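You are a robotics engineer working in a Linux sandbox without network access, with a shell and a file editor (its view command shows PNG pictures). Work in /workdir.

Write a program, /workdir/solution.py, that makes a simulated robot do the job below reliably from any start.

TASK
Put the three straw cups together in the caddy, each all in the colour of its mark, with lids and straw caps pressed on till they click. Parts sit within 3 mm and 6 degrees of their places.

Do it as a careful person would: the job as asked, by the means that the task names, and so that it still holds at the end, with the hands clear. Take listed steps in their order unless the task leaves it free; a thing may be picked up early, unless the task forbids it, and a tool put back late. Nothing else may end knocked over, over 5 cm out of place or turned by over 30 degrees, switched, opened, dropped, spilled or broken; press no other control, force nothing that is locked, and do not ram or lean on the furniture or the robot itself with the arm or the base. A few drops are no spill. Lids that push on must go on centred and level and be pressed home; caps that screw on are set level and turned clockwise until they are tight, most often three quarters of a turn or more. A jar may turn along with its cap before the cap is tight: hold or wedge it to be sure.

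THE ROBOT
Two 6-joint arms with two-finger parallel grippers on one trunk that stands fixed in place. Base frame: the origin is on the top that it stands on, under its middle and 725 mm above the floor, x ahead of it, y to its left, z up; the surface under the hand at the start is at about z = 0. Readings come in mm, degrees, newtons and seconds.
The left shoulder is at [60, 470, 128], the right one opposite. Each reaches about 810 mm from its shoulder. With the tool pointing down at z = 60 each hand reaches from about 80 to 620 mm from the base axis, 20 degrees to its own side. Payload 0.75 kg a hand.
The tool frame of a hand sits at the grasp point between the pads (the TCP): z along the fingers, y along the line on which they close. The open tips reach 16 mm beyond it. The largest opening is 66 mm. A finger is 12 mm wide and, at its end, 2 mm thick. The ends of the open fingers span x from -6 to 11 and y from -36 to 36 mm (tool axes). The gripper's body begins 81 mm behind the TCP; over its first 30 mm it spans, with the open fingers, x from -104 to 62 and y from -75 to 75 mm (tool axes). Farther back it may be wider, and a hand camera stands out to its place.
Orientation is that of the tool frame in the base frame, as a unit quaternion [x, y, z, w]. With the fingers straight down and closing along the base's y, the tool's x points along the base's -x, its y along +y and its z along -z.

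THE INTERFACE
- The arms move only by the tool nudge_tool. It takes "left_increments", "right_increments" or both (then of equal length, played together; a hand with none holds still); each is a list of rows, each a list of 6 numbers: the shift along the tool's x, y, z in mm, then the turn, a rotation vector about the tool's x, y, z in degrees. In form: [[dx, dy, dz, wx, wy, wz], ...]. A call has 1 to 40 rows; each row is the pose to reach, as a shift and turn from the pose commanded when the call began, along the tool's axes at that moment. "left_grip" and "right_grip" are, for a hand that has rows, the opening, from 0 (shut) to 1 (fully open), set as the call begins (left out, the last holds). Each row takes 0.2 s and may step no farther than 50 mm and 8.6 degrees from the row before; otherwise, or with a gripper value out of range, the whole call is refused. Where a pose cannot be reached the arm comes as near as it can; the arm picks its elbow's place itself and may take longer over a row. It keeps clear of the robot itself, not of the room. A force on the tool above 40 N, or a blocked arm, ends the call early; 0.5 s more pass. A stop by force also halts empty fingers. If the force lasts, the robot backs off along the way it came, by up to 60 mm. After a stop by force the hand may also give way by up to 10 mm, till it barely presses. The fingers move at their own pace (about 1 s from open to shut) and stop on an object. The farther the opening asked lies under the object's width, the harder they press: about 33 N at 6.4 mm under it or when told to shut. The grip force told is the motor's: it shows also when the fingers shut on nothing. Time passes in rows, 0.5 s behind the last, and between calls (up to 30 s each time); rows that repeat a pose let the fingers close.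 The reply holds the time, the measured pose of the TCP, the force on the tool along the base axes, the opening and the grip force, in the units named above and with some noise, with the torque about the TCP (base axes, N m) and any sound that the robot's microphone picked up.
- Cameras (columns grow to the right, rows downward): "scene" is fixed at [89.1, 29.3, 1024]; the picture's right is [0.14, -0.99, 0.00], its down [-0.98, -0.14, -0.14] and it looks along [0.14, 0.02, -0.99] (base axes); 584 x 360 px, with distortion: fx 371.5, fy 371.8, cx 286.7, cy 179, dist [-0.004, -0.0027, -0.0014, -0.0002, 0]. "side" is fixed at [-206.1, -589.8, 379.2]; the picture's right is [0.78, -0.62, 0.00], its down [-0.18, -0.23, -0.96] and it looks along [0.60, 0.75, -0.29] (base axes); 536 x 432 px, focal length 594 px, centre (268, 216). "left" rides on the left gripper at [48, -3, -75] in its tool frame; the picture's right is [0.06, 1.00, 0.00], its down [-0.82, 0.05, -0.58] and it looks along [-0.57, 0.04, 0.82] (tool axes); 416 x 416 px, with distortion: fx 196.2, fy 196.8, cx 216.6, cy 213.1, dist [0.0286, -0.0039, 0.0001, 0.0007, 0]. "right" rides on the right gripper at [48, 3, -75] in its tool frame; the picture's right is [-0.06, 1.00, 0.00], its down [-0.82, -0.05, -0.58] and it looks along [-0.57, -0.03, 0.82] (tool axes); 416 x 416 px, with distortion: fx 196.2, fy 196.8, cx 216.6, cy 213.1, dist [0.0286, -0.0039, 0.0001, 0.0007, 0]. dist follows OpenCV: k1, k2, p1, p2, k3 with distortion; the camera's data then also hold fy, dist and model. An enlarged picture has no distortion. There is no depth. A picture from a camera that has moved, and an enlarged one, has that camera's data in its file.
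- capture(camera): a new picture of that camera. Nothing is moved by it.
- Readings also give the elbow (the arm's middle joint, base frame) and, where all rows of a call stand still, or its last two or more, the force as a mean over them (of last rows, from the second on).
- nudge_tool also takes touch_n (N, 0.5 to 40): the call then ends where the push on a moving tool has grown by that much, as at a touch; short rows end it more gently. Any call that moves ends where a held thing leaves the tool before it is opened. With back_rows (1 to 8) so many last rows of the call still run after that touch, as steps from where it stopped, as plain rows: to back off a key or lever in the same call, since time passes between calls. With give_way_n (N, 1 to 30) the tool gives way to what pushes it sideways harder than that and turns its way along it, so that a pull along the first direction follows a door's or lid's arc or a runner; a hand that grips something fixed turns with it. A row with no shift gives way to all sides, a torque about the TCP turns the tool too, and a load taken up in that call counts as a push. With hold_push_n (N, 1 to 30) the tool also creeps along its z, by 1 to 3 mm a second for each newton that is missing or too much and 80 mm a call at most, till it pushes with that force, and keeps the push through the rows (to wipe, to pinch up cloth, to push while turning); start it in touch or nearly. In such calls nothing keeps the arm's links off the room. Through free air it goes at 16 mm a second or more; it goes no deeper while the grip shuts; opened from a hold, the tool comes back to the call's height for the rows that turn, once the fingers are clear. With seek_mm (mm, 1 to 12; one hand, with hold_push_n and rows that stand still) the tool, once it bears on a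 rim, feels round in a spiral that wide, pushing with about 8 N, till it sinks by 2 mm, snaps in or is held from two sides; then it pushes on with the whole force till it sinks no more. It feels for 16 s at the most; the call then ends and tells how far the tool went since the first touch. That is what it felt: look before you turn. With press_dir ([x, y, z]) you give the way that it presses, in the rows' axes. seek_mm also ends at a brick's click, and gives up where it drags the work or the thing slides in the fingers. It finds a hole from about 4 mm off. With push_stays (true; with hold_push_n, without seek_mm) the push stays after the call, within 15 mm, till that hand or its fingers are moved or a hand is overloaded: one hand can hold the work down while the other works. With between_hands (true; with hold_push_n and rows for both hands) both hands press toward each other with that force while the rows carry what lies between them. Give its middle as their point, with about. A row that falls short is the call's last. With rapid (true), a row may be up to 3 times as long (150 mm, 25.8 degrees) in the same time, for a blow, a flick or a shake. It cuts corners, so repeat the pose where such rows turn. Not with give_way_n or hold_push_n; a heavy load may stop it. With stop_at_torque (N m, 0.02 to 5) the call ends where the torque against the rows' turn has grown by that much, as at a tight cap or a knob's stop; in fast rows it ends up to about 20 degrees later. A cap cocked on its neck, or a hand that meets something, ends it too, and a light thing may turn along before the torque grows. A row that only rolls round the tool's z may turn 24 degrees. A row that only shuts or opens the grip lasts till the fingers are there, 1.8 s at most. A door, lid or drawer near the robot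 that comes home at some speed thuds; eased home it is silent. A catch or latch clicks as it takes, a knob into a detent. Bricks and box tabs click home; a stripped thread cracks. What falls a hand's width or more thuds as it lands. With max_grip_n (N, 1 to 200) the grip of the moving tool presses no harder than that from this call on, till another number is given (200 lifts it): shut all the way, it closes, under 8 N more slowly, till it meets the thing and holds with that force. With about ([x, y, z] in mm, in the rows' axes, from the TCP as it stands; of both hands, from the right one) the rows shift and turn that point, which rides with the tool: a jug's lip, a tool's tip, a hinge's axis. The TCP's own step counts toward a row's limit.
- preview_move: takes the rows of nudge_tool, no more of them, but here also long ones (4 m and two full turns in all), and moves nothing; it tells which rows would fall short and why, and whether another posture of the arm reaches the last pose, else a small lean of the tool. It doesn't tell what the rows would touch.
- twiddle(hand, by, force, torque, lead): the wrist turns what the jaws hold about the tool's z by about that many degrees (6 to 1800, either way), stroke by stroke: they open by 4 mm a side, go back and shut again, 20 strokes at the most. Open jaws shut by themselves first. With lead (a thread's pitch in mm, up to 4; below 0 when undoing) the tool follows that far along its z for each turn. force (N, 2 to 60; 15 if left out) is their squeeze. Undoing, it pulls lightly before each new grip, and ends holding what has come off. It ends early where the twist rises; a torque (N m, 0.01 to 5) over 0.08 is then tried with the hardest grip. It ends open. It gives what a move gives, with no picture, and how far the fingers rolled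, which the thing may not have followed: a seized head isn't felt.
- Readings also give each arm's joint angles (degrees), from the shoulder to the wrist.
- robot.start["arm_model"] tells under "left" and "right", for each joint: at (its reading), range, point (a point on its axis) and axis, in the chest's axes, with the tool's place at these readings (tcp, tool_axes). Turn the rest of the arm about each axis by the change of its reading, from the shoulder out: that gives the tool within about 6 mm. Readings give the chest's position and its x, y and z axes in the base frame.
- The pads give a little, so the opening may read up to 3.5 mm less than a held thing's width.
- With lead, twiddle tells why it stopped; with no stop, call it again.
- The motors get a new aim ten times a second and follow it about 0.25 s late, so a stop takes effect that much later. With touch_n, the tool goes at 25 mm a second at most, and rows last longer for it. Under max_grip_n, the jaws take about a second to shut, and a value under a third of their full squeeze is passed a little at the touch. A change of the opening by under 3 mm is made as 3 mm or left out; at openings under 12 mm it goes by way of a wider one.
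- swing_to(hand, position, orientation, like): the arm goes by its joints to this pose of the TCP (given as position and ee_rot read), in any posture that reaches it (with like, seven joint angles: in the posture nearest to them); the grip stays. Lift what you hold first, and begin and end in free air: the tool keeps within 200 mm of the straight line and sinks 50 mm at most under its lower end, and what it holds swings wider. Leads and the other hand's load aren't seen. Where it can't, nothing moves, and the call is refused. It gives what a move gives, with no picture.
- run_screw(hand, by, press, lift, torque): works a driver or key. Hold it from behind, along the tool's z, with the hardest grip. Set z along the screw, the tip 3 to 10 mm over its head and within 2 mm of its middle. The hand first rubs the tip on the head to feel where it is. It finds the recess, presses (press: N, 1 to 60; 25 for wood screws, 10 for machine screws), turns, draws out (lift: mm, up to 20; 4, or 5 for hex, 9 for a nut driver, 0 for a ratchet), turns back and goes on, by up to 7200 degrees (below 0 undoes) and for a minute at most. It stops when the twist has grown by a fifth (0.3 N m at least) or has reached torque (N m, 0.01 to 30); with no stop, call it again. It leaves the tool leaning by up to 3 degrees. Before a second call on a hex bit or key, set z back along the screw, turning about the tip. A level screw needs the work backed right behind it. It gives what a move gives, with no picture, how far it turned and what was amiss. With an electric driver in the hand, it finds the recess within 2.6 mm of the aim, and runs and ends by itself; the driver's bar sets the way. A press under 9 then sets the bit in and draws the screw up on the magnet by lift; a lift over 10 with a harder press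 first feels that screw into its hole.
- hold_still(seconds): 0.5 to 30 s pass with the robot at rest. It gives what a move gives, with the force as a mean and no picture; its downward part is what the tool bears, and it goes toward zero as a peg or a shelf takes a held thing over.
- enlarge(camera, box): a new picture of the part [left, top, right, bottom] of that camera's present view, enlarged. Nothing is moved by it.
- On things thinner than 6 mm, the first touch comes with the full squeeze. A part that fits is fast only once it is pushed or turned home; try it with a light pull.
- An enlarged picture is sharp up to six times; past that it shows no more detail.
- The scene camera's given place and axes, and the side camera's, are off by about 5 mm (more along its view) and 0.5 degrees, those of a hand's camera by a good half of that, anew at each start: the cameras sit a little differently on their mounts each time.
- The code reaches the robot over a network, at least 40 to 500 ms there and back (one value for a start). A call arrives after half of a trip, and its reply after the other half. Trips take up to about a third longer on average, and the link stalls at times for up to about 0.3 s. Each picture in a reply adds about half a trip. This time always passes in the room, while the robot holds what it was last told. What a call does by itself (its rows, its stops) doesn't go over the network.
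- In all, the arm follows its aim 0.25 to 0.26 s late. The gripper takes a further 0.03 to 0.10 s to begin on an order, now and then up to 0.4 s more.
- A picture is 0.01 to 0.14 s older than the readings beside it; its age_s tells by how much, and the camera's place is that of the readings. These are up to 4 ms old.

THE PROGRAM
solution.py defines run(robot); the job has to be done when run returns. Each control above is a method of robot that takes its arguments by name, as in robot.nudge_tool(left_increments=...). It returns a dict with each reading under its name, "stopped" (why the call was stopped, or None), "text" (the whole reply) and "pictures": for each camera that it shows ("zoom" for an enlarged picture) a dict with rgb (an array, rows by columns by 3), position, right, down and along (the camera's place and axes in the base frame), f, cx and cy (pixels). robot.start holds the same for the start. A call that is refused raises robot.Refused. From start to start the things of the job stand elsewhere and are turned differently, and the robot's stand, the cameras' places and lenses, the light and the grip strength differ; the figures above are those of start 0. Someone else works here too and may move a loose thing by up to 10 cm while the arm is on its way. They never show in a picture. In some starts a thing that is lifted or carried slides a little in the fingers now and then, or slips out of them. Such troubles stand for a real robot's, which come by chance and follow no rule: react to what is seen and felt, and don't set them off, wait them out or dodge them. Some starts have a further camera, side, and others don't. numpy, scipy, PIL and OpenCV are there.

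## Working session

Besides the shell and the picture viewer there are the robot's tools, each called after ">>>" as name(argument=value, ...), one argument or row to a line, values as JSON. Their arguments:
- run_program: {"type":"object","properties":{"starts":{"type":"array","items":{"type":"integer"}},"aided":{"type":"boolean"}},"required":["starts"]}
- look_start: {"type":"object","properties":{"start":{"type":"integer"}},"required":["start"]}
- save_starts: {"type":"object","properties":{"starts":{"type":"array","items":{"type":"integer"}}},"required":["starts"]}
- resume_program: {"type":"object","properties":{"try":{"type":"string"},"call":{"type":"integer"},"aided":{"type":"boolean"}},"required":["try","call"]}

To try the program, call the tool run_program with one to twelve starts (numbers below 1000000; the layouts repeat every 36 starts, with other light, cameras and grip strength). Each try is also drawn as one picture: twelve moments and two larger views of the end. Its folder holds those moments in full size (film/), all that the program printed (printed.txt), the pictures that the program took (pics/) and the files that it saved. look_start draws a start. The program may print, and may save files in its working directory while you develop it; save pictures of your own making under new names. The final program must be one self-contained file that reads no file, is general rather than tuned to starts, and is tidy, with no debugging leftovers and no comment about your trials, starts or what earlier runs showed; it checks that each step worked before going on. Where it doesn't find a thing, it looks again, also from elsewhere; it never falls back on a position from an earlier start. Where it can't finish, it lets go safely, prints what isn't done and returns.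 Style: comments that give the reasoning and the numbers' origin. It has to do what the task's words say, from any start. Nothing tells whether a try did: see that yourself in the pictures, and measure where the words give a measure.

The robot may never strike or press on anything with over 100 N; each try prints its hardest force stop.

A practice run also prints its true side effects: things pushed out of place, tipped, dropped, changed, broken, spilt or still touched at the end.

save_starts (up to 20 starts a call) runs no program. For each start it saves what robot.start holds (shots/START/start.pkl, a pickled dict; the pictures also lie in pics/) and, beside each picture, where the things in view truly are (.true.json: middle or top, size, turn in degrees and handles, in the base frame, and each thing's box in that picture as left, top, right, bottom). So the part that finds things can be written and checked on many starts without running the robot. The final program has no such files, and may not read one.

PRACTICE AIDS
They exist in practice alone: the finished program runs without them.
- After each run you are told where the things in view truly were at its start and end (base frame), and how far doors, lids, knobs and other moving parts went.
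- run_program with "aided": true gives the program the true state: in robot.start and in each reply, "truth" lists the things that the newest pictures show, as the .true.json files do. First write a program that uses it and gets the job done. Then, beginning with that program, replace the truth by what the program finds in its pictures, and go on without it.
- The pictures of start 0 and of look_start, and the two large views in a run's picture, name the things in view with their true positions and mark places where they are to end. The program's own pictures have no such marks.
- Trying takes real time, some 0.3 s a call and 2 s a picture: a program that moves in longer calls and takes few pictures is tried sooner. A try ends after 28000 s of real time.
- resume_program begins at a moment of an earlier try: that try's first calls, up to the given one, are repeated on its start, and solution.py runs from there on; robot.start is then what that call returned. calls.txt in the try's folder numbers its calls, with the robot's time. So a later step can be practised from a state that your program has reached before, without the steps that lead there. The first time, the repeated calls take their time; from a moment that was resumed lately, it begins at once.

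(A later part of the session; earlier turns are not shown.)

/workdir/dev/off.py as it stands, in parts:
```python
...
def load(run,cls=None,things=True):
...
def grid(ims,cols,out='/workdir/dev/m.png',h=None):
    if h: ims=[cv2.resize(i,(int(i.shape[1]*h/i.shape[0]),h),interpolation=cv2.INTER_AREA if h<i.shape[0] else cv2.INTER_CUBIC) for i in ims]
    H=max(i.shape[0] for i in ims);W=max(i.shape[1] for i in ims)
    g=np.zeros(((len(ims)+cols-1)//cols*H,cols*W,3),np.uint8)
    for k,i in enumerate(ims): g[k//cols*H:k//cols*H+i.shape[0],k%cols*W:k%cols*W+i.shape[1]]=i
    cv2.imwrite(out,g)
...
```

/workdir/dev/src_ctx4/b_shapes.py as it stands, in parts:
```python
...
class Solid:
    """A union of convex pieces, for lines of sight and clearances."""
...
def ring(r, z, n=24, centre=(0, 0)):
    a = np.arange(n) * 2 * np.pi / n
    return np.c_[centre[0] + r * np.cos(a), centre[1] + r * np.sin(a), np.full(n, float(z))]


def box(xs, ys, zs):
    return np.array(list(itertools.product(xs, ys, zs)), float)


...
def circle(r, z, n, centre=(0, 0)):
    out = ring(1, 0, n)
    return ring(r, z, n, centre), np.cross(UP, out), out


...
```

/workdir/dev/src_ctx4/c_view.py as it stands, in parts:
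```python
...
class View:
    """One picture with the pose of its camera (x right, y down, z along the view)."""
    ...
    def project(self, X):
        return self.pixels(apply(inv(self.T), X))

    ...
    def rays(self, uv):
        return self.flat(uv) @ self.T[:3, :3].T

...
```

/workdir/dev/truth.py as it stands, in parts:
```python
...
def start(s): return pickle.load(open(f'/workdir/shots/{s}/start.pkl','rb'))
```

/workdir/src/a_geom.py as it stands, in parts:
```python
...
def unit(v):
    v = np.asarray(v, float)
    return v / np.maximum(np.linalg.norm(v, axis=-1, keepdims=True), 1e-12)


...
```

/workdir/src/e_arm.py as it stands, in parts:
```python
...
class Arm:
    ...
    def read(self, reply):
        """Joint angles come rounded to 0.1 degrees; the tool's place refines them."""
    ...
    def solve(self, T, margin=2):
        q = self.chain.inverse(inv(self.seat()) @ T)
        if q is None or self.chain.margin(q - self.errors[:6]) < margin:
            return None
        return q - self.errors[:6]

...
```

```bash
cd /workdir && cat src/k_job.py; cat dev/dbg.py dev/inject.py dev/off.py
```

```text
# ---------------------------------------------------------------- the job

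CLEAR_HEIGHT = 175.0    # over the finished cups
TRIES = 8               # for each part


class Job(Hands):
    """Beakers, lids, straws and caps in the leaflet's order, with a new look at everything after a trouble."""

    def __init__(self, robot):
        super().__init__(robot)
        self.failures, self.rescues = collections.Counter(), collections.Counter()
        self.at_hand = None

    def gone(self, thing, views):
        """True only if the pictures speak against its place; what is hidden is taken to be there."""
        filled = self.filled(thing, views) if thing.colour else None
        sightings = [e for e in (self.edges(view, thing, 3) for view in views) if e]
        expected, seen = sum(e.expected for e in sightings), sum(e.support(e.view.T, thing.T, e.reach) for e in sightings)
        GONE.append((thing.name, thing.done, filled, round(expected), seen / max(expected, 1)))
        return (filled is not None and filled < 0.3) or (expected > 30 and seen < 0.25 * expected)

    def at_rest(self):
        return [t for t in self.landmarks() if not self.carrier(t)]

    def glance(self):
        """Someone else works here too, so the whole table is checked before each reach."""
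        views = [self.look("scene")]
        GONE.clear()
        moved_away = [t.name for t in self.at_rest()
                      if self.gone(t, views) and self.gone(t, [self.look("scene", t.corners, 25)])]
        DBG('  glance', *[g for g in GONE if (g[2] is not None and g[2] < 0.6) or (g[3] > 20 and g[4] < 0.5)])
        if moved_away:
            raise Trouble(f"not where it was: {', '.join(moved_away)}")

    def attached(self, part):
        """Clicked on, or a straw well into its lid: lifting it would take the cup along."""
        if part.kind == "straw" and self.ready(part):
            aside, height, _ = self.offset(part)
            return aside < 5 and height < HANDLING["straw"].entry - 20
        return part.clicked

    def withdraw(self, arm):
        """Takes a hand out from between the things: back along its fingers if empty, then straight up."""
        if arm.held and self.attached(arm.held):
            self.let_go(arm)
        if arm.held:
            arm.grip(0, HANDLING[arm.held.style].force)
            if not self.gripping(arm):
                self.lose(arm.held)
                opening, arm.held = HANDLING[arm.held.style].opening, None
                arm.grip(opening)
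        room = Room(self, arm)
        if not arm.held and room.clearance(arm.q, arm.width) < 8:
            with contextlib.suppress(Trouble):
                arm.glide(arm.pose @ pose(-STANDOFF * UP), 8, speed=10)
        self.carry(arm)
        lowest = min(arm.pose[2, 3] - 16, arm.held.corners[:, 2].min() if arm.held else np.inf)
        path, least = [], min(room.clearance(arm.q, arm.width), 12) - 3
        for rise in np.arange(10, CLEAR_HEIGHT - lowest, 10):
            q = arm.solve(shifted(arm.pose, UP * rise), 1)
            if q is None or np.abs(q - ([arm.q] + path)[-1]).max() > 20 * DEG or room.clearance(q, arm.width) < least:
                break
            path.append(q)
        if path:
            with contextlib.suppress(Trouble):
                arm.follow(path, 20)
        self.carry(arm)

    def follow_caddy(self, views):
        """If the caddy was moved, what stands in it has gone along."""
        caddy = self.things["caddy"]
        before = caddy.T
        if not self.sight(caddy, views, (4, 2), 0.1, 0.05):
            found = [c for c in map(self.find_caddy, views) if c]
            if found:
                T = max(found, key=lambda c: c.seen).T
                caddy.T = pose(T[:3, 3] * [1, 1, 0], rot(UP * np.arctan2(T[1, 0], T[0, 0])))
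                if not self.sight(caddy, views, (6, 3, 1.5), 0.1, 0.05):
                    caddy.T = before
        for part in self.things.values():
            if part.done:
                part.T = caddy.T @ inv(before) @ part.T

    def look_in_place(self, part, views):
        """A part that got away over its place may have ended in it."""
        base, last = self.base(part), part.T
        if base and (base.done or base.kind == "caddy") and not part.upturned:
            self.things[part.name], part.T = part, self.seat(part)
            if self.sight(part, views, (5, 2.5, 1.2), 1.5, 2):
                part.done = self.seated(part)
            else:
                part.T = last
                del self.things[part.name]

    def capped(self):
        """The caps of the cups that are together."""
        cups = [[self.things.get(f"{colour} {kind}") for kind in SHAPES] for colour in COLOURS]
        return [cup[-1] for cup in cups if all(part and part.done for part in cup)]

    def take_stock(self):
        """Clears the view, checks every thing and looks for those that are not where they were."""
        for arm in self.arms.values():
            self.withdraw(arm)
        for arm in self.arms.values():
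            self.park(arm)
        views = self.scene_tiles()
        self.follow_caddy(views)
        for part in self.at_rest():
            if part.colour and (self.gone(part, views) if part.done else not self.sight(part, views, (4, 2, 1.2), 0.3, 0.3)):
                self.lose(part)
        for cap in self.capped():
            for part in (self.base(self.base(cap)), cap):
                self.sight(part, views, (5, 2.5, 1.2), 0.1, 0.3)
            DBG('  lean', cap.name, self.lean(cap) / DEG)
        for kind, colour in self.missing():
            if f"{colour} {kind}" in self.lost:
                self.look_in_place(self.lost[f"{colour} {kind}"], views)
        self.trace(views)

    def carry_out(self, part, plan):
        arm = plan.hold.arm
        DBG('  bring', part.name, arm.side, plan.cost, round(np.arctan2(plan.hold.grasp[0, 2], -plan.hold.grasp[2, 2]) / DEG), plan.stopover is not None and plan.stopover[:3, 3])
        if not arm.held:
            self.glance()
            self.pick(part, plan.hold)
            if plan.stopover is None and not self.direct(part):     # it may sit askew in the fingers
                plan = self.plan(part)
        if plan.stopover is None:
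            self.fit_on(arm)
        else:
            self.set_down(arm, plan.stopover)

    def put_aside(self, arm):
        """Frees a hand: sets its part down for a new grasp, or else on any free spot."""
        part = arm.held
        plan = ((not part.upturned and self.relay(part, self.picks(part), part.kind == "cap"))
                or self.anywhere(part, SET_DOWN_TILTS[part.kind] + (135, 180)))
        if not plan:
            raise Trouble(f"there is no place to set the {part.name} down")
        self.set_down(arm, plan.stopover)

    def ready(self, part):
        return part.kind == "beaker" or getattr(self.base(part), "done", False)

    def next_step(self):
        """The part to see to and its plan (None: put it aside); or None when all that can be is done."""
        for arm in self.arms.values():
            if arm.held:
                part, arm.attempts = arm.held, arm.attempts + 1
                self.at_hand = part
                if arm.attempts > 5:
                    return None
                return part, self.plan(part) if self.ready(part) and arm.attempts < 3 else None
        todo = [t for t in self.things.values() if t.colour and not t.done and self.failures[t.name] < TRIES]
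        for kind in SHAPES:
            parts = [t for t in todo if t.kind == kind and self.ready(t)]
            if not parts:
                continue
            for cap in todo:
                if cap.kind == "cap" != kind and self.rescues[cap.name, kind] < 2:
                    self.at_hand, plan = cap, self.rescue(cap)
                    self.rescues[cap.name, kind] += 1 if plan else 2
                    if plan:
                        return cap, plan
            # The easiest first: taking it away makes room for the others.
            part, plan = min(((part, self.direct(part)) for part in parts),
                             key=lambda p: (p[1].cost if p[1] else 9) + 3 * self.failures[p[0].name])
            self.at_hand = part
            return part, plan if plan and plan.cost < 3 else self.plan(part)
        return None

    def assemble(self):
        checked = False
        if self.missing():
            self.take_stock()
        for _ in range(70):
            self.at_hand = None
            try:
                step = self.next_step()
                leaning = [cap for cap in self.capped() if self.failures[cap.name] < TRIES
                           and np.linalg.norm(self.lean(cap)) > 3.2 * DEG]
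                if step is None and checked and not leaning:
                    return
                checked = step is None and not leaning
                if step is None and leaning:
                    self.failures[leaning[0].name] += 1
                    self.set_upright(leaning[0])
                elif step is None:
                    self.take_stock()
                elif step[1] is None:
                    self.put_aside(self.carrier(step[0]))
                else:
                    self.carry_out(*step)
                DBG_STEP(self, step)
            except (Trouble, self.robot.Refused) as why:
                print(f"Trouble: {why}")
                DBG('!! TROUBLE', why)
                self.failures[self.at_hand and self.at_hand.name] += 1
                with contextlib.suppress(Trouble, self.robot.Refused):
                    self.take_stock()
                DBG_STEP(self, None)

    def finish(self):
        """Hands clear, and a word on what is left."""
        for arm in self.arms.values():
            with contextlib.suppress(Trouble, self.robot.Refused):
                if arm.held:
                    self.put_aside(arm)
                self.withdraw(arm)
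                self.park(arm)
        left = [f"{colour} {kind}" for kind in SHAPES for colour in COLOURS
                if not getattr(self.things.get(f"{colour} {kind}"), "done", False)]
        print(f"Not done: {', '.join(left)}." if left else "All three cups are together in the caddy.")


def run(robot):
    job = Job(robot)
    try:
        job.survey()
        DBG_SURVEY(job)
        job.assemble()
    except (Trouble, robot.Refused) as why:
        print(f"Trouble: {why}")
    job.finish()

import pickle, time, traceback, os, resource
np.set_printoptions(precision=2,suppress=True,linewidth=220,legacy='1.25')
def _fmt(x):
    if isinstance(x,(float,np.floating)): return f'{x:.2f}'
    if isinstance(x,tuple): return '('+' '.join(map(_fmt,x))+')'
    return str(x)
_out=open('dbg.txt','w')
def DBG(*a): print(*map(_fmt,a),file=_out,flush=True)
LOG=[]
_look=Station.look
def _meta(v): return {k:x for k,x in v.__dict__.items() if k not in('rgb','hsv','maps')}
def _look2(self,camera,points=None,border=12.0):
    v=_look(self,camera,points,border); v.number=len(LOG)
    v.things={n:t.T.copy() for n,t in self.things.items()}; v.call=self.calls
    LOG.append(_meta(v))
    return v
Station.look=_look2
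_fit=Station.fit
def _fit2(self,things,views,*a,**k):
    _fit(self,things,views,*a,**k)
    if len(views)<4:
        for v in views: v.fitted={t.name:t.T.copy() for t in things}
        DBG('        views',[v.number for v in views])
    for v in views: LOG[v.number]=_meta(v)
Station.fit=_fit2
_call=Station.call
Station.calls=0
def _call2(self,name,**kw):
    r=_call(self,name,**kw); self.calls+=1
    if 't' in r: self.t=r['t']
    if r.get('truth'):
        self.truth=getattr(self,'truth',{}); self.truth.update({t['name'].replace('beaker lid','lid').replace('straw cap','cap').replace('cup caddy','caddy').replace('straw holder','holder'):t for t in r['truth']})
    if 'left_position' in r:
        extra=[l for l in r['text'].splitlines() if not l.startswith(('left_','right_','chest','t:','left joints','right joints','stops so far'))]
        if extra: DBG('   >>',self.calls,r.get('t'),name,extra)
    return r
Station.call=_call2
def dump(st,name='log.pkl'):
    out=LOG
    pickle.dump(dict(views=out,start=getattr(st,'start0',st.robot.start),scene=st.scene_error,errors={h:a.errors for h,a in st.arms.items()},things={n:(t.kind,t.colour,t.T,getattr(t.shape,'marks',None)) for n,t in st.things.items()},fix=[T for s,T in st.fixtures if s is LEAFLET],truth=getattr(st,'truth',None)),open(name,'wb'))
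def checkpoint(st,tag):
    DBG(f'== {tag} call {st.calls} t {st.t} cpu {time.process_time():.0f} wall {time.time()-_T0:.0f} MB {resource.getrusage(0).ru_maxrss//1000}'); dump(st)
    pickle.dump(dict(start=getattr(st,'start0',st.robot.start),calls=st.calls,scene=st.scene_error,arms={h:(a.errors,(a.aim,a.anchored,a.way,a.learned),a.held and a.held.name,a.in_hand) for h,a in st.arms.items()},
        things={n:(t.kind,t.colour,t.T,getattr(t.shape,'marks',None),(t.done,t.clicked)) for n,t in st.things.items()},lost={n:(t.kind,t.colour,t.T) for n,t in st.lost.items()},holes=getattr(st,'holes',None),fix=[(None if s is LEAFLET else s.clouds,T) for s,T in st.fixtures[3:]],
        unknown=st.unknown.data,wood={n:l.wood for n,l in st.lenses.items()}),open(f'cp_{st.calls}.pkl','wb'))
def restore(cls,robot,path):
    d=pickle.load(open(path,'rb')); now=robot.start
    class R: start=d['start']
    st=cls(R); st.robot=robot; st.start0=d['start']; st.calls=d['calls']; st.scene_error=d['scene']
    for n,(kind,colour,T,marks,done) in d['things'].items():
        st.things[n]=Thing(kind,colour,Caddy(marks) if kind=='caddy' else HOLDER if kind=='holder' else SHAPES[kind],T); st.things[n].done,st.things[n].clicked=done
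    st.lost={n:Thing(k,c,HOLDER if k=='holder' else SHAPES[k],T) for n,(k,c,T) in d['lost'].items()}; st.holes=d['holes']
    for h,a in st.arms.items():
        a.errors,(a.aim,a.anchored,a.way,a.learned),held,a.in_hand=d['arms'][h]; a.held=held and st.things[held]
    st.fixtures+=[(LEAFLET if c is None else Solid(c),T) for c,T in d['fix']]; st.unknown=cKDTree(d['unknown'])
    for n,l in st.lenses.items(): l.wood=d['wood'][n]
    st.call('hold_still',seconds=0.5)
    return st
_T0=time.time()
def compare(st):
    for n,t in st.things.items():
        tr=getattr(st,'truth',{}).get(n)
        s=f'{n:14s} {t.middle} match {getattr(t,"match",0):.2f} seen {getattr(t,"seen",0):.0f}'
        if tr:
            s+=f' err {t.middle-tr["centre"]}'
            if t.kind=='cap': s+=f' yaw err {wrapped(np.arctan2(t.T[1,2],t.T[0,2])-tr["yaw"]*DEG)/DEG:.0f}'
        DBG(s)
    DBG('leaflets',[(T[:2,3].round(),round(np.arctan2(T[1,0],T[0,0])/DEG)) for s,T in st.fixtures[3:]])
    for h,a in st.arms.items(): DBG(h,a.errors[:6]/DEG,a.errors[6:9],a.errors[9:12]/DEG,a.errors[12:15],a.errors[15:]/DEG)
    DBG('scene',st.scene_error[:3],st.scene_error[3:]/DEG)

GONE=[]
def DBG_STEP(st,step): checkpoint(st,step[0].name if step else 'stock')
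def DBG_SURVEY(st):
    global JOB
    JOB=st; compare(st); checkpoint(st,'survey')
_init=Job.__init__
def _init2(self,robot):
    global JOB
    JOB=self; _init(self,robot)
Job.__init__=_init2
_run=run
def run(robot):
    try:
        if RESUME:
            st=restore(Job,robot,RESUME); st.assemble(); st.finish()
        else: _run(robot)
    except Exception: DBG(traceback.format_exc()); print(traceback.format_exc())
    finally: DBG('end',JOB.calls,getattr(JOB,'t',0),time.process_time(),time.time()-_T0); dump(JOB)
RESUME=None

# practice only: opens the fingers in mid-flight
_send=Arm.send
_rng=None; _todo=None
def _send2(self,aims,**options):
    global _rng,_todo
    if _rng is None:
        _rng=np.random.default_rng(int(abs(self.station.robot.start['left_position'][0])*10))
        _todo={f'{c} {k}' for c in COLOURS for k in SHAPES if _rng.random()<SHARE[k]}
        DBG('inject',sorted(_todo))
    if self.held and self.held.name in _todo and any(f.name=='journey' for f in traceback.extract_stack()) and len(aims)>6:
        _todo.discard(self.held.name); k=int(_rng.integers(1,len(aims)-3))
        _send(self,aims[:k],**options)
        DBG('!! INJECT',self.held.name,(self.pose@self.in_hand)[:3,3])
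        _send(self,aims[k:k+3],**{self.side+'_grip':1.0})
        return 'dropped for practice'
    return _send(self,aims,**options)
Arm.send=_send2
SHARE={'beaker':0.45,'lid':0.5,'straw':0.35,'cap':0.35}
import pickle, json, glob, sys, time
def DBG(*a): print(*a)
GONE=[]
for f in sorted(glob.glob('/workdir/src/*.py')): exec(compile(open(f).read(),f,'exec'))
np.set_printoptions(precision=2,suppress=True,linewidth=200)
class Fake:
    def __init__(s,start): s.start=start
def load(run,cls=None,things=True):
    d=pickle.load(open(glob.glob(f'/workdir/runs/{run}/log.pkl')[0] if not run.endswith('.pkl') else run,'rb'))
    st=(cls or Job)(Fake(d['start']))
    st.scene_error=d['scene']
    for h in SIDES: st.arms[h].errors=d['errors'][h]
    if things:
        for n,(kind,colour,T,marks) in d['things'].items():
            sh=Caddy(marks) if kind=='caddy' else HOLDER if kind=='holder' else SHAPES[kind]
            st.things[n]=Thing(kind,colour,sh,T)
    st.fixtures+=[(LEAFLET,T) for T in d['fix']]
    folder=glob.glob(f'/workdir/runs/{run}/log.pkl')[0][:-7]
    pics=sorted((f for f in glob.glob(folder+'pics/*.png') if '/000_' not in f),key=lambda f:int(f.split('/')[-1].split('_')[0]))
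    class Views:
        def __len__(s): return len(d['views'])
        def __getitem__(s,k):
            if isinstance(k,slice): return [s[i] for i in range(*k.indices(len(s)))]
            x=d['views'][k]; v=View.__new__(View); v.__dict__.update(x)
            v.rgb=(x['rgb8'] if 'rgb8' in x else cv2.imread(pics[k])[...,::-1]).astype(np.float32)/255
            v.hsv=cv2.cvtColor(cv2.GaussianBlur(v.rgb,(0,0),0.8),cv2.COLOR_RGB2HSV); v.maps={}
            v.T=moved(st.camera(v)[0],v.offset)
            return v
    views=Views()
    st.truth=d['truth']; st.d=d
    return st,views
def draw(view,objs,k=2,crop=None):
    im=cv2.resize((view.rgb*255).astype(np.uint8)[...,::-1],None,fx=k,fy=k,interpolation=cv2.INTER_CUBIC).copy()
    for o in objs:
        sh,T,c=(o.shape,o.T,o.colour) if isinstance(o,Thing) else o
        eye=apply(inv(T),view.T[:3,3])
        if hasattr(sh,'edges'): E=[(n,X) for n,ol,(X,t,_) in sh.edges(eye,c)]
        else: E=[('dark',np.vstack(sh.clouds))]
        for name,X in E:
            W=apply(T,X)
            for uv,z in zip(view.project(W),view.depth(W)):
                if z>10 and np.abs(uv).max()<3000: cv2.circle(im,tuple(np.round(((uv+.5)*k-.5)*8).astype(int)),8,(0,0,255) if name!='dark' else (255,255,0),-1,cv2.LINE_AA,3)
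    if crop is not None:
        p,r=crop; c=((view.project(p)+.5)*k).astype(int); r=int(r*k*view.f[0]/view.depth(p))
        im=cv2.getRectSubPix(im,(2*r,2*r),(float(c[0]),float(c[1])))
    cv2.putText(im,f'{getattr(view,"number","")} {view.camera}',(3,14),0,0.5,(255,0,0),1)
    return im
def grid(ims,cols,out='/workdir/dev/m.png',h=None):
    if h: ims=[cv2.resize(i,(int(i.shape[1]*h/i.shape[0]),h),interpolation=cv2.INTER_AREA if h<i.shape[0] else cv2.INTER_CUBIC) for i in ims]
    H=max(i.shape[0] for i in ims);W=max(i.shape[1] for i in ims)
    g=np.zeros(((len(ims)+cols-1)//cols*H,cols*W,3),np.uint8)
    for k,i in enumerate(ims): g[k//cols*H:k//cols*H+i.shape[0],k%cols*W:k%cols*W+i.shape[1]]=i
    cv2.imwrite(out,g)
def cp(path):
    d=pickle.load(open(glob.glob(path)[0],'rb')); st=Job(Fake(d['start'])); st.scene_error=d['scene']
    for n,(kind,colour,T,marks,done) in d['things'].items():
        st.things[n]=Thing(kind,colour,Caddy(marks) if kind=='caddy' else HOLDER if kind=='holder' else SHAPES[kind],T); st.things[n].done,st.things[n].clicked=done
    st.lost={n:Thing(k,c,HOLDER if k=='holder' else SHAPES[k],T) for n,(k,c,T) in d['lost'].items()}; st.holes=d['holes']
    for h,a in st.arms.items():
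        a.errors,(a.aim,a.anchored,a.way,a.learned),held,a.in_hand=d['arms'][h]; a.held=held and st.things[held]
        if a.aim is not None: a.q=a.aim
    st.fixtures+=[(LEAFLET if c is None else Solid(c),T) for c,T in d['fix']]; st.unknown=cKDTree(d['unknown'])
    return st
def pitch(hold): return round(np.arctan2(hold.grasp[0,2],-hold.grasp[2,2])/DEG)
```

```bash
cd /workdir && ls runs | tail -20; ls runs/016_start4 | head -40; ls shots | wc -l; cat dev/t30.py; cat dev/brief.sh; cat dev/t24.py
```

```text
014_start2
014_start7
015_start1
015_start10
015_start11
015_start12
015_start13
015_start14
015_start15
015_start16
015_start4
015_start5
015_start7
015_start8
016_start1
016_start10
016_start11
016_start13
016_start4
016_start7
calls.txt
cp_116.pkl
cp_148.pkl
cp_170.pkl
cp_181.pkl
cp_190.pkl
cp_199.pkl
cp_208.pkl
cp_217.pkl
cp_226.pkl
cp_235.pkl
cp_269.pkl
cp_304.pkl
cp_339.pkl
cp_376.pkl
cp_409.pkl
cp_44.pkl
cp_440.pkl
cp_474.pkl
cp_510.pkl
cp_544.pkl
cp_580.pkl
cp_597.pkl
cp_610.pkl
cp_84.pkl
dbg.txt
film
film.png
log.pkl
pics
printed.txt
solution.py
36
exec(open('/workdir/dev/off.py').read())
def DBG(*a): pass
def mouth_dark(part,views):
    out=[]
    for view in views:
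        up=apply(inv(part.T),view.T[:3,3])[2]>9
        z=19 if up else 8
        X=apply(part.T,np.vstack([ring(0,z,1),ring(1.5,z,6)])); Y=apply(part.T,ring(16,11 if up else 7,12))
        v=view.sample(view.hsv[...,2],view.project(np.vstack([X,Y]))[None])[0]
        out.append(1-v[:7].mean()/np.median(v[7:]))
    return np.array(out)
for run,col,k,mid,ax,truth in [('016_start1','yellow',109,[260.3,-154.7,9.8],[0,0,1],'inv'),('016_start1','yellow',193,[203.5,33.2,11.6],[0,0,1],'up'),('016_start1','green',253,[210.5,31,9],[0,0,1],'inv'),('016_start1','green',282,[190.5,18.5,11],[0,0,1],'up'),
   ('016_start4','yellow',33,[179.3,-144,10],[0,0,1],'up'),('016_start4','yellow',181,[194.3,-85,11],[0,0,1],'inv'),('016_start4','yellow',198,[171.3,-91,11],[0,0,1],'up'),('016_start11','green',69,[293,211.5,26],[-.8,.2,.57],'up'),('016_start11','purple',82,[219.4,6.8,10.3],[0,0,1],'up'),('016_start1','green',140,[358.2,1.7,101.7],[.27,-.28,.92],'inv')]:
    st,views=load(run); vs=views[k:k+3]
    st.things={n:t for n,t in st.things.items() if n in vs[0].things}
    for n,t in st.things.items(): t.T=vs[0].things[n]
    s=f'{run} {col} {truth} elev {[round(np.degrees(np.arcsin(unit(v.T[:3,3]-mid)[2]))) for v in vs]}'
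    for sg in (1,-1):
        a=sg*unit(ax); p=Thing('lid',col,LID,along(mid-a*9,a)); p.expect(p.T,information([10]*3,[20]*3)); st.reset(vs); st.fit([p],vs,(10,6,3,1.5,1))
        s+=f' | {p.match:.2f} {p.seen:.0f} {mouth_dark(p,vs)}'
    print(s)
st,views=load('016_start4'); st.things={'caddy':st.things['caddy']}; st.scene_error*=0
for k in range(1,10):
    v=views[k]; 
    if v.camera!='scene': break
    v.T=moved(v.given,st.d['scene']); P=np.array([181,-143,10.])
    if v.inside(v.project(P)):
        p=Thing('lid','yellow',LID,pose(P*[1,1,0])); st.fit_alone(p,[v],(6,3,1.5)); uv=v.project(P+[18,0,0]).astype(int)
        print(k,v.wood,v.hsv[uv[1],uv[0]],p.match,st.filled(p,[v]),[(len(b),v.on_level(b.mean(0),10)[:2]) for b in st.blobs(v,'yellow') if len(b)>300])
#!/bin/sh
# brief.sh RUN : the log without controller lines and without routine stock sights
awk '/views \[/{v=$0; sub(/ *views /,"",v); next} /^ *try/{ if ($4>bs) {bs=$4; bl=$0; bv=v}; v=""; next} /inspected/{print bv, bl; bs=0; bl=""} /sight|in hand|seated/{ if (v!="" || $4<0.5) print v, $0; v=""; next} !/step |settle|lower|^view |press|own doubt|glance|watch|offset|lean|== stock/{print}' /workdir/runs/$1/dbg.txt | tr -s ' ' | cut -c1-${2:-150}
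src=open('/workdir/dev/t17.py').read(); exec(src[:src.index("if __name__")])
for s in range(int(sys.argv[1]),int(sys.argv[2])):
    st=layout(s,Job); t0=time.time(); out=[]
    for _ in range(30):
        try: step=st.next_step()
        except Trouble as e:
            out.append(f'[{e}]'); st.failures[st.at_hand.name]+=5; continue
        if not step: break
        p,plan=step
        out.append(f'{p.colour[0]}{p.kind[0].upper()}{plan.hold.arm.side[0]}{pitch(plan.hold)}:{plan.cost:.1f}'+('*' if plan.stopover is not None else ''))
        if plan.stopover is not None: p.T=plan.stopover
        else: p.T=st.planned_seat(p.kind,p.colour); p.done=True
    print(s,*out,round(time.time()-t0),flush=True)
```

```bash
cd /workdir && python3 - <<'E'
import pickle,glob,numpy as np,cv2
ims=[]
rows=[]
for f in sorted(glob.glob('shots/*/start.pkl'),key=lambda s:int(s.split('/')[1])):
    d=pickle.load(open(f,'rb')); p=d['pictures']['scene']
    rows.append((f.split('/')[1],np.round(p['position']),np.round(p['along'],2),p['rgb'].shape,round(p['f'])))
for r in rows: print(*r)
E
```

```text
0 [  89.   29. 1024.] [ 0.14  0.02 -0.99] (360, 584, 3) 372
1 [-120.  125. 1294.] [ 0.26 -0.16 -0.95] (360, 584, 3) 485
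2 [114.  12. 995.] [ 0.18 -0.16 -0.97] (360, 584, 3) 466
3 [ 448.  -95. 1378.] [-0.16  0.05 -0.99] (360, 584, 3) 485
4 [-93.  39. 990.] [ 0.34  0.03 -0.94] (360, 584, 3) 406
5 [-108.  413. 1330.] [ 0.24 -0.22 -0.94] (360, 584, 3) 485
6 [ -21.  -74. 1084.] [ 0.3   0.07 -0.95] (360, 584, 3) 422
7 [ 333. -343. 1384.] [-0.06  0.24 -0.97] (360, 584, 3) 485
8 [ 38. 157. 961.] [ 0.26 -0.17 -0.95] (360, 584, 3) 392
9 [ 109. -106.  987.] [ 0.17  0.16 -0.97] (360, 584, 3) 485
10 [-133.  -29. 1016.] [ 0.33  0.11 -0.94] (360, 584, 3) 379
11 [ 43. -94. 988.] [ 0.29  0.16 -0.94] (360, 584, 3) 321
12 [ 213.  103. 1056.] [-0.02 -0.1  -0.99] (360, 584, 3) 345
13 [  43.   -0. 1043.] [ 0.2  -0.11 -0.98] (360, 584, 3) 404
14 [-37. -87. 991.] [ 0.27  0.02 -0.96] (360, 584, 3) 374
15 [-190. -118. 1298.] [ 0.3   0.18 -0.94] (360, 584, 3) 485
16 [ 567. -324. 1259.] [-0.25  0.26 -0.93] (360, 584, 3) 485
17 [  66. -129.  996.] [ 0.17  0.14 -0.98] (360, 584, 3) 365
18 [  43.   68. 1032.] [ 0.19 -0.1  -0.98] (360, 584, 3) 378
19 [ 152.  276. 1496.] [ 0.03 -0.14 -0.99] (360, 584, 3) 485
20 [ -78.  113. 1360.] [ 0.3   0.02 -0.95] (360, 584, 3) 485
21 [722. 373. 757.] [-0.57 -0.33 -0.76] (360, 584, 3) 359
22 [  52.  102. 1137.] [ 0.19 -0.05 -0.98] (360, 584, 3) 417
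23 [112. 151. 997.] [ 0.14 -0.09 -0.99] (360, 584, 3) 394
24 [ 70. 363. 978.] [ 0.13 -0.32 -0.94] (360, 584, 3) 434
25 [-28. 206. 968.] [ 0.32 -0.25 -0.91] (360, 584, 3) 430
26 [609. 602. 673.] [-0.4  -0.67 -0.62] (360, 584, 3) 413
27 [-180.  160.  998.] [ 0.37 -0.03 -0.93] (360, 584, 3) 382
28 [   6.  160. 1036.] [ 0.19 -0.22 -0.96] (360, 584, 3) 407
29 [ -57.  210. 1318.] [ 0.26 -0.19 -0.95] (360, 584, 3) 485
30 [ -73.   15. 1381.] [ 0.21 -0.08 -0.97] (360, 584, 3) 485
31 [ -37.   67. 1108.] [ 0.28 -0.04 -0.96] (360, 584, 3) 478
32 [ 57. 230. 963.] [ 0.18 -0.32 -0.93] (360, 584, 3) 414
33 [  27.  144. 1022.] [ 0.27 -0.22 -0.94] (360, 584, 3) 463
34 [  37.   86. 1136.] [ 0.27 -0.04 -0.96] (360, 584, 3) 443
35 [ -17.  387. 1249.] [ 0.22 -0.33 -0.92] (360, 584, 3) 485
```

```bash
cd /workdir && cat > dev/t31.py <<'E'
exec(open('/workdir/dev/off.py').read())
ims=[]
for s in (4,10,27,21,26,16):
    d=pickle.load(open(f'shots/{s}/start.pkl','rb')); v=View(d['pictures']['scene'],'scene')
    im=cv2.resize((v.rgb*255).astype(np.uint8)[...,::-1],None,fx=1.2,fy=1.2).copy()
    for z in (0,100,200,300,400,500,600,700):
        for uv in v.project(ring(28,z,12)): cv2.circle(im,tuple((uv*1.2).astype(int)),1,(0,0,255),-1)
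    ims.append(im)
grid(ims,2)
E
python3 dev/t31.py
```

```text
(no output)
```

View /workdir/dev/m.png

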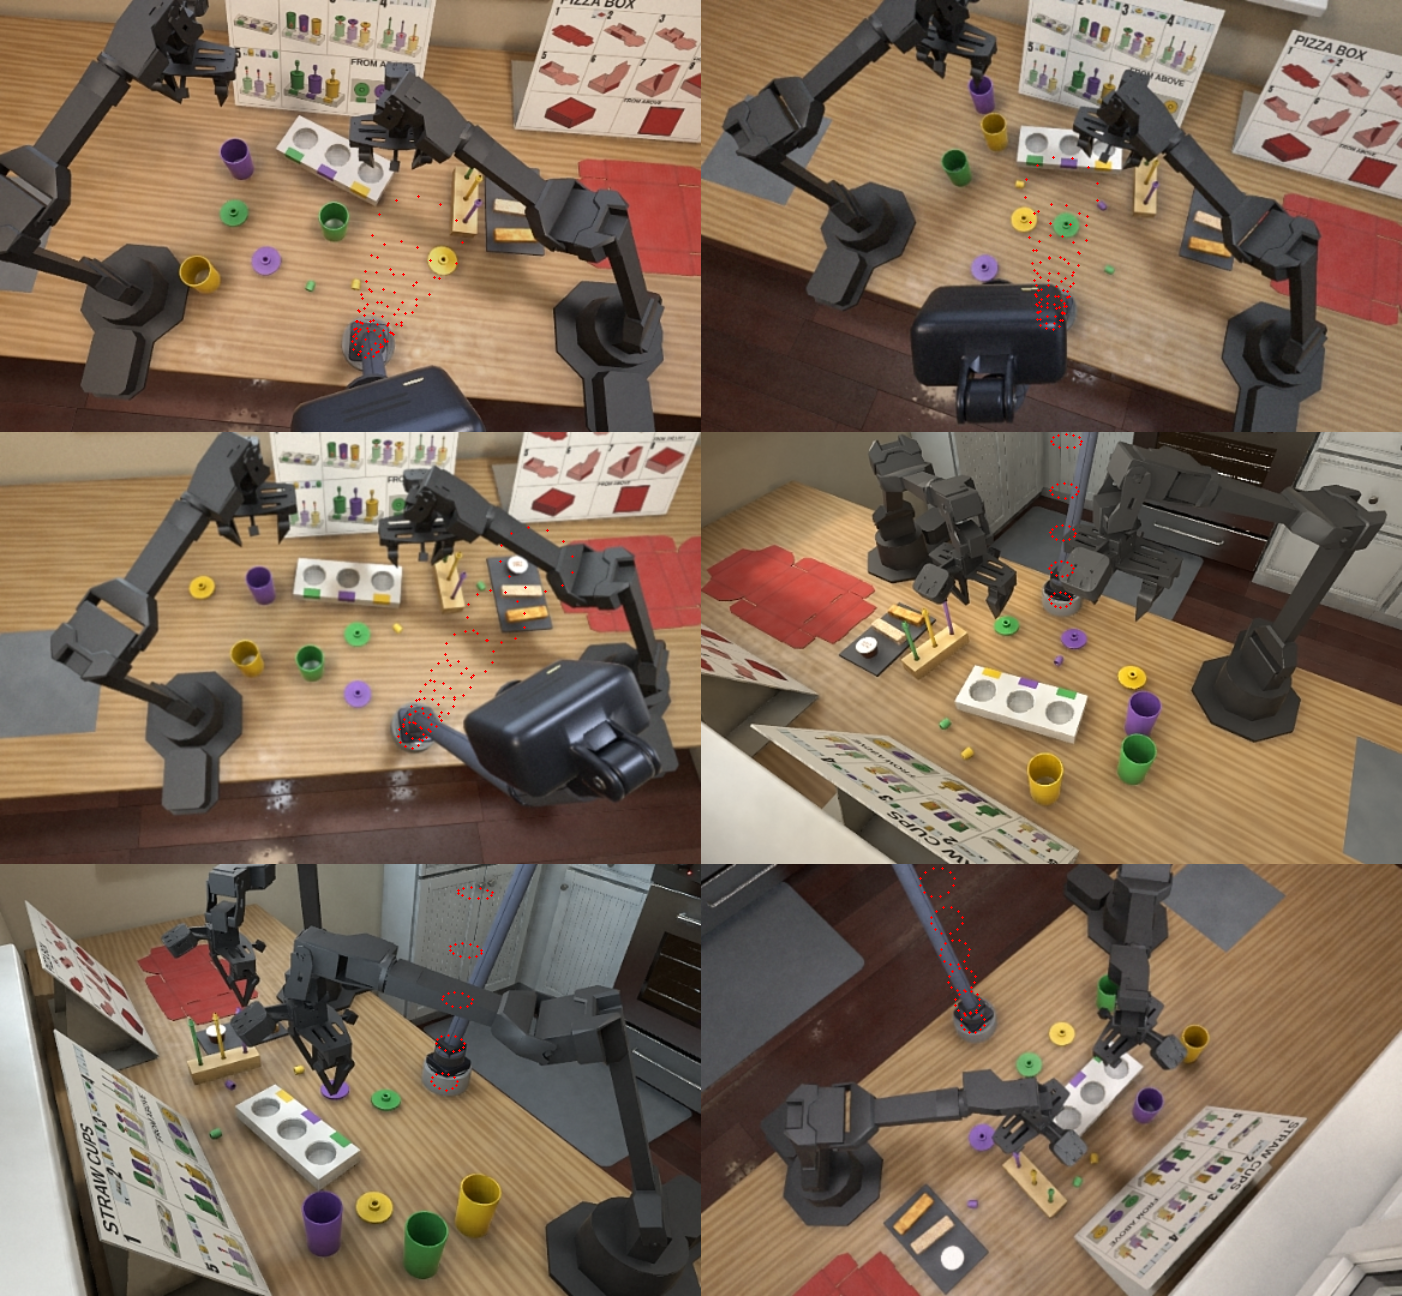

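```bash
cd /workdir && cat > dev/t32.py <<'E'
exec(open('/workdir/dev/off.py').read())
V={s:View(pickle.load(open(f'shots/{s}/start.pkl','rb'))['pictures']['scene'],'scene') for s in (4,10,27,21,26,16,7,3)}
def tri(obs):
    A=np.zeros((3,3));b=np.zeros(3)
    for s,uv in obs:
        r=unit(V[s].rays(np.array(uv)/1.2)); P=np.eye(3)-np.outer(r,r); A+=P; b+=P@V[s].T[:3,3]
    return np.linalg.solve(A,b)
print('led',tri([(4,(413,381)),(10,(1030-701,289)),(27,(553,670-432))]))
for s,uv in ((16,(905-701,868-864)),(26,(520,868-864)),(16,(940-701,940-864)),(26,(490,945-864))):
    r=V[s].rays(np.array(uv)/1.2); o=V[s].T[:3,3]; print(s,o+r*(-o[1]/r[1]))
M=Solid([np.vstack([ring(42,0),ring(42,45),ring(30,90)]),np.vstack([ring(16,60,12),ring(16,700,12,(-165,0))]),box((-190,-105),(-56,56),(660,740))])
ims=[]
for s in (4,10,27,21,26,16):
    v=V[s]; im=cv2.resize((v.rgb*255).astype(np.uint8)[...,::-1],None,fx=1.2,fy=1.2).copy()
    for c in M.clouds:
        h=cv2.convexHull((v.project(c)*1.2).astype(np.int32)); cv2.polylines(im,[h],True,(0,0,255),1)
    ims.append(im)
grid(ims,2)
E
python3 dev/t32.py
```

```text
led [-80.93  -0.5  683.56]
16 [-95.66   0.   454.79]
26 [-95.11   0.   425.78]
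16 [-45.36   0.   294.01]
26 [-58.7    0.   296.67]
```

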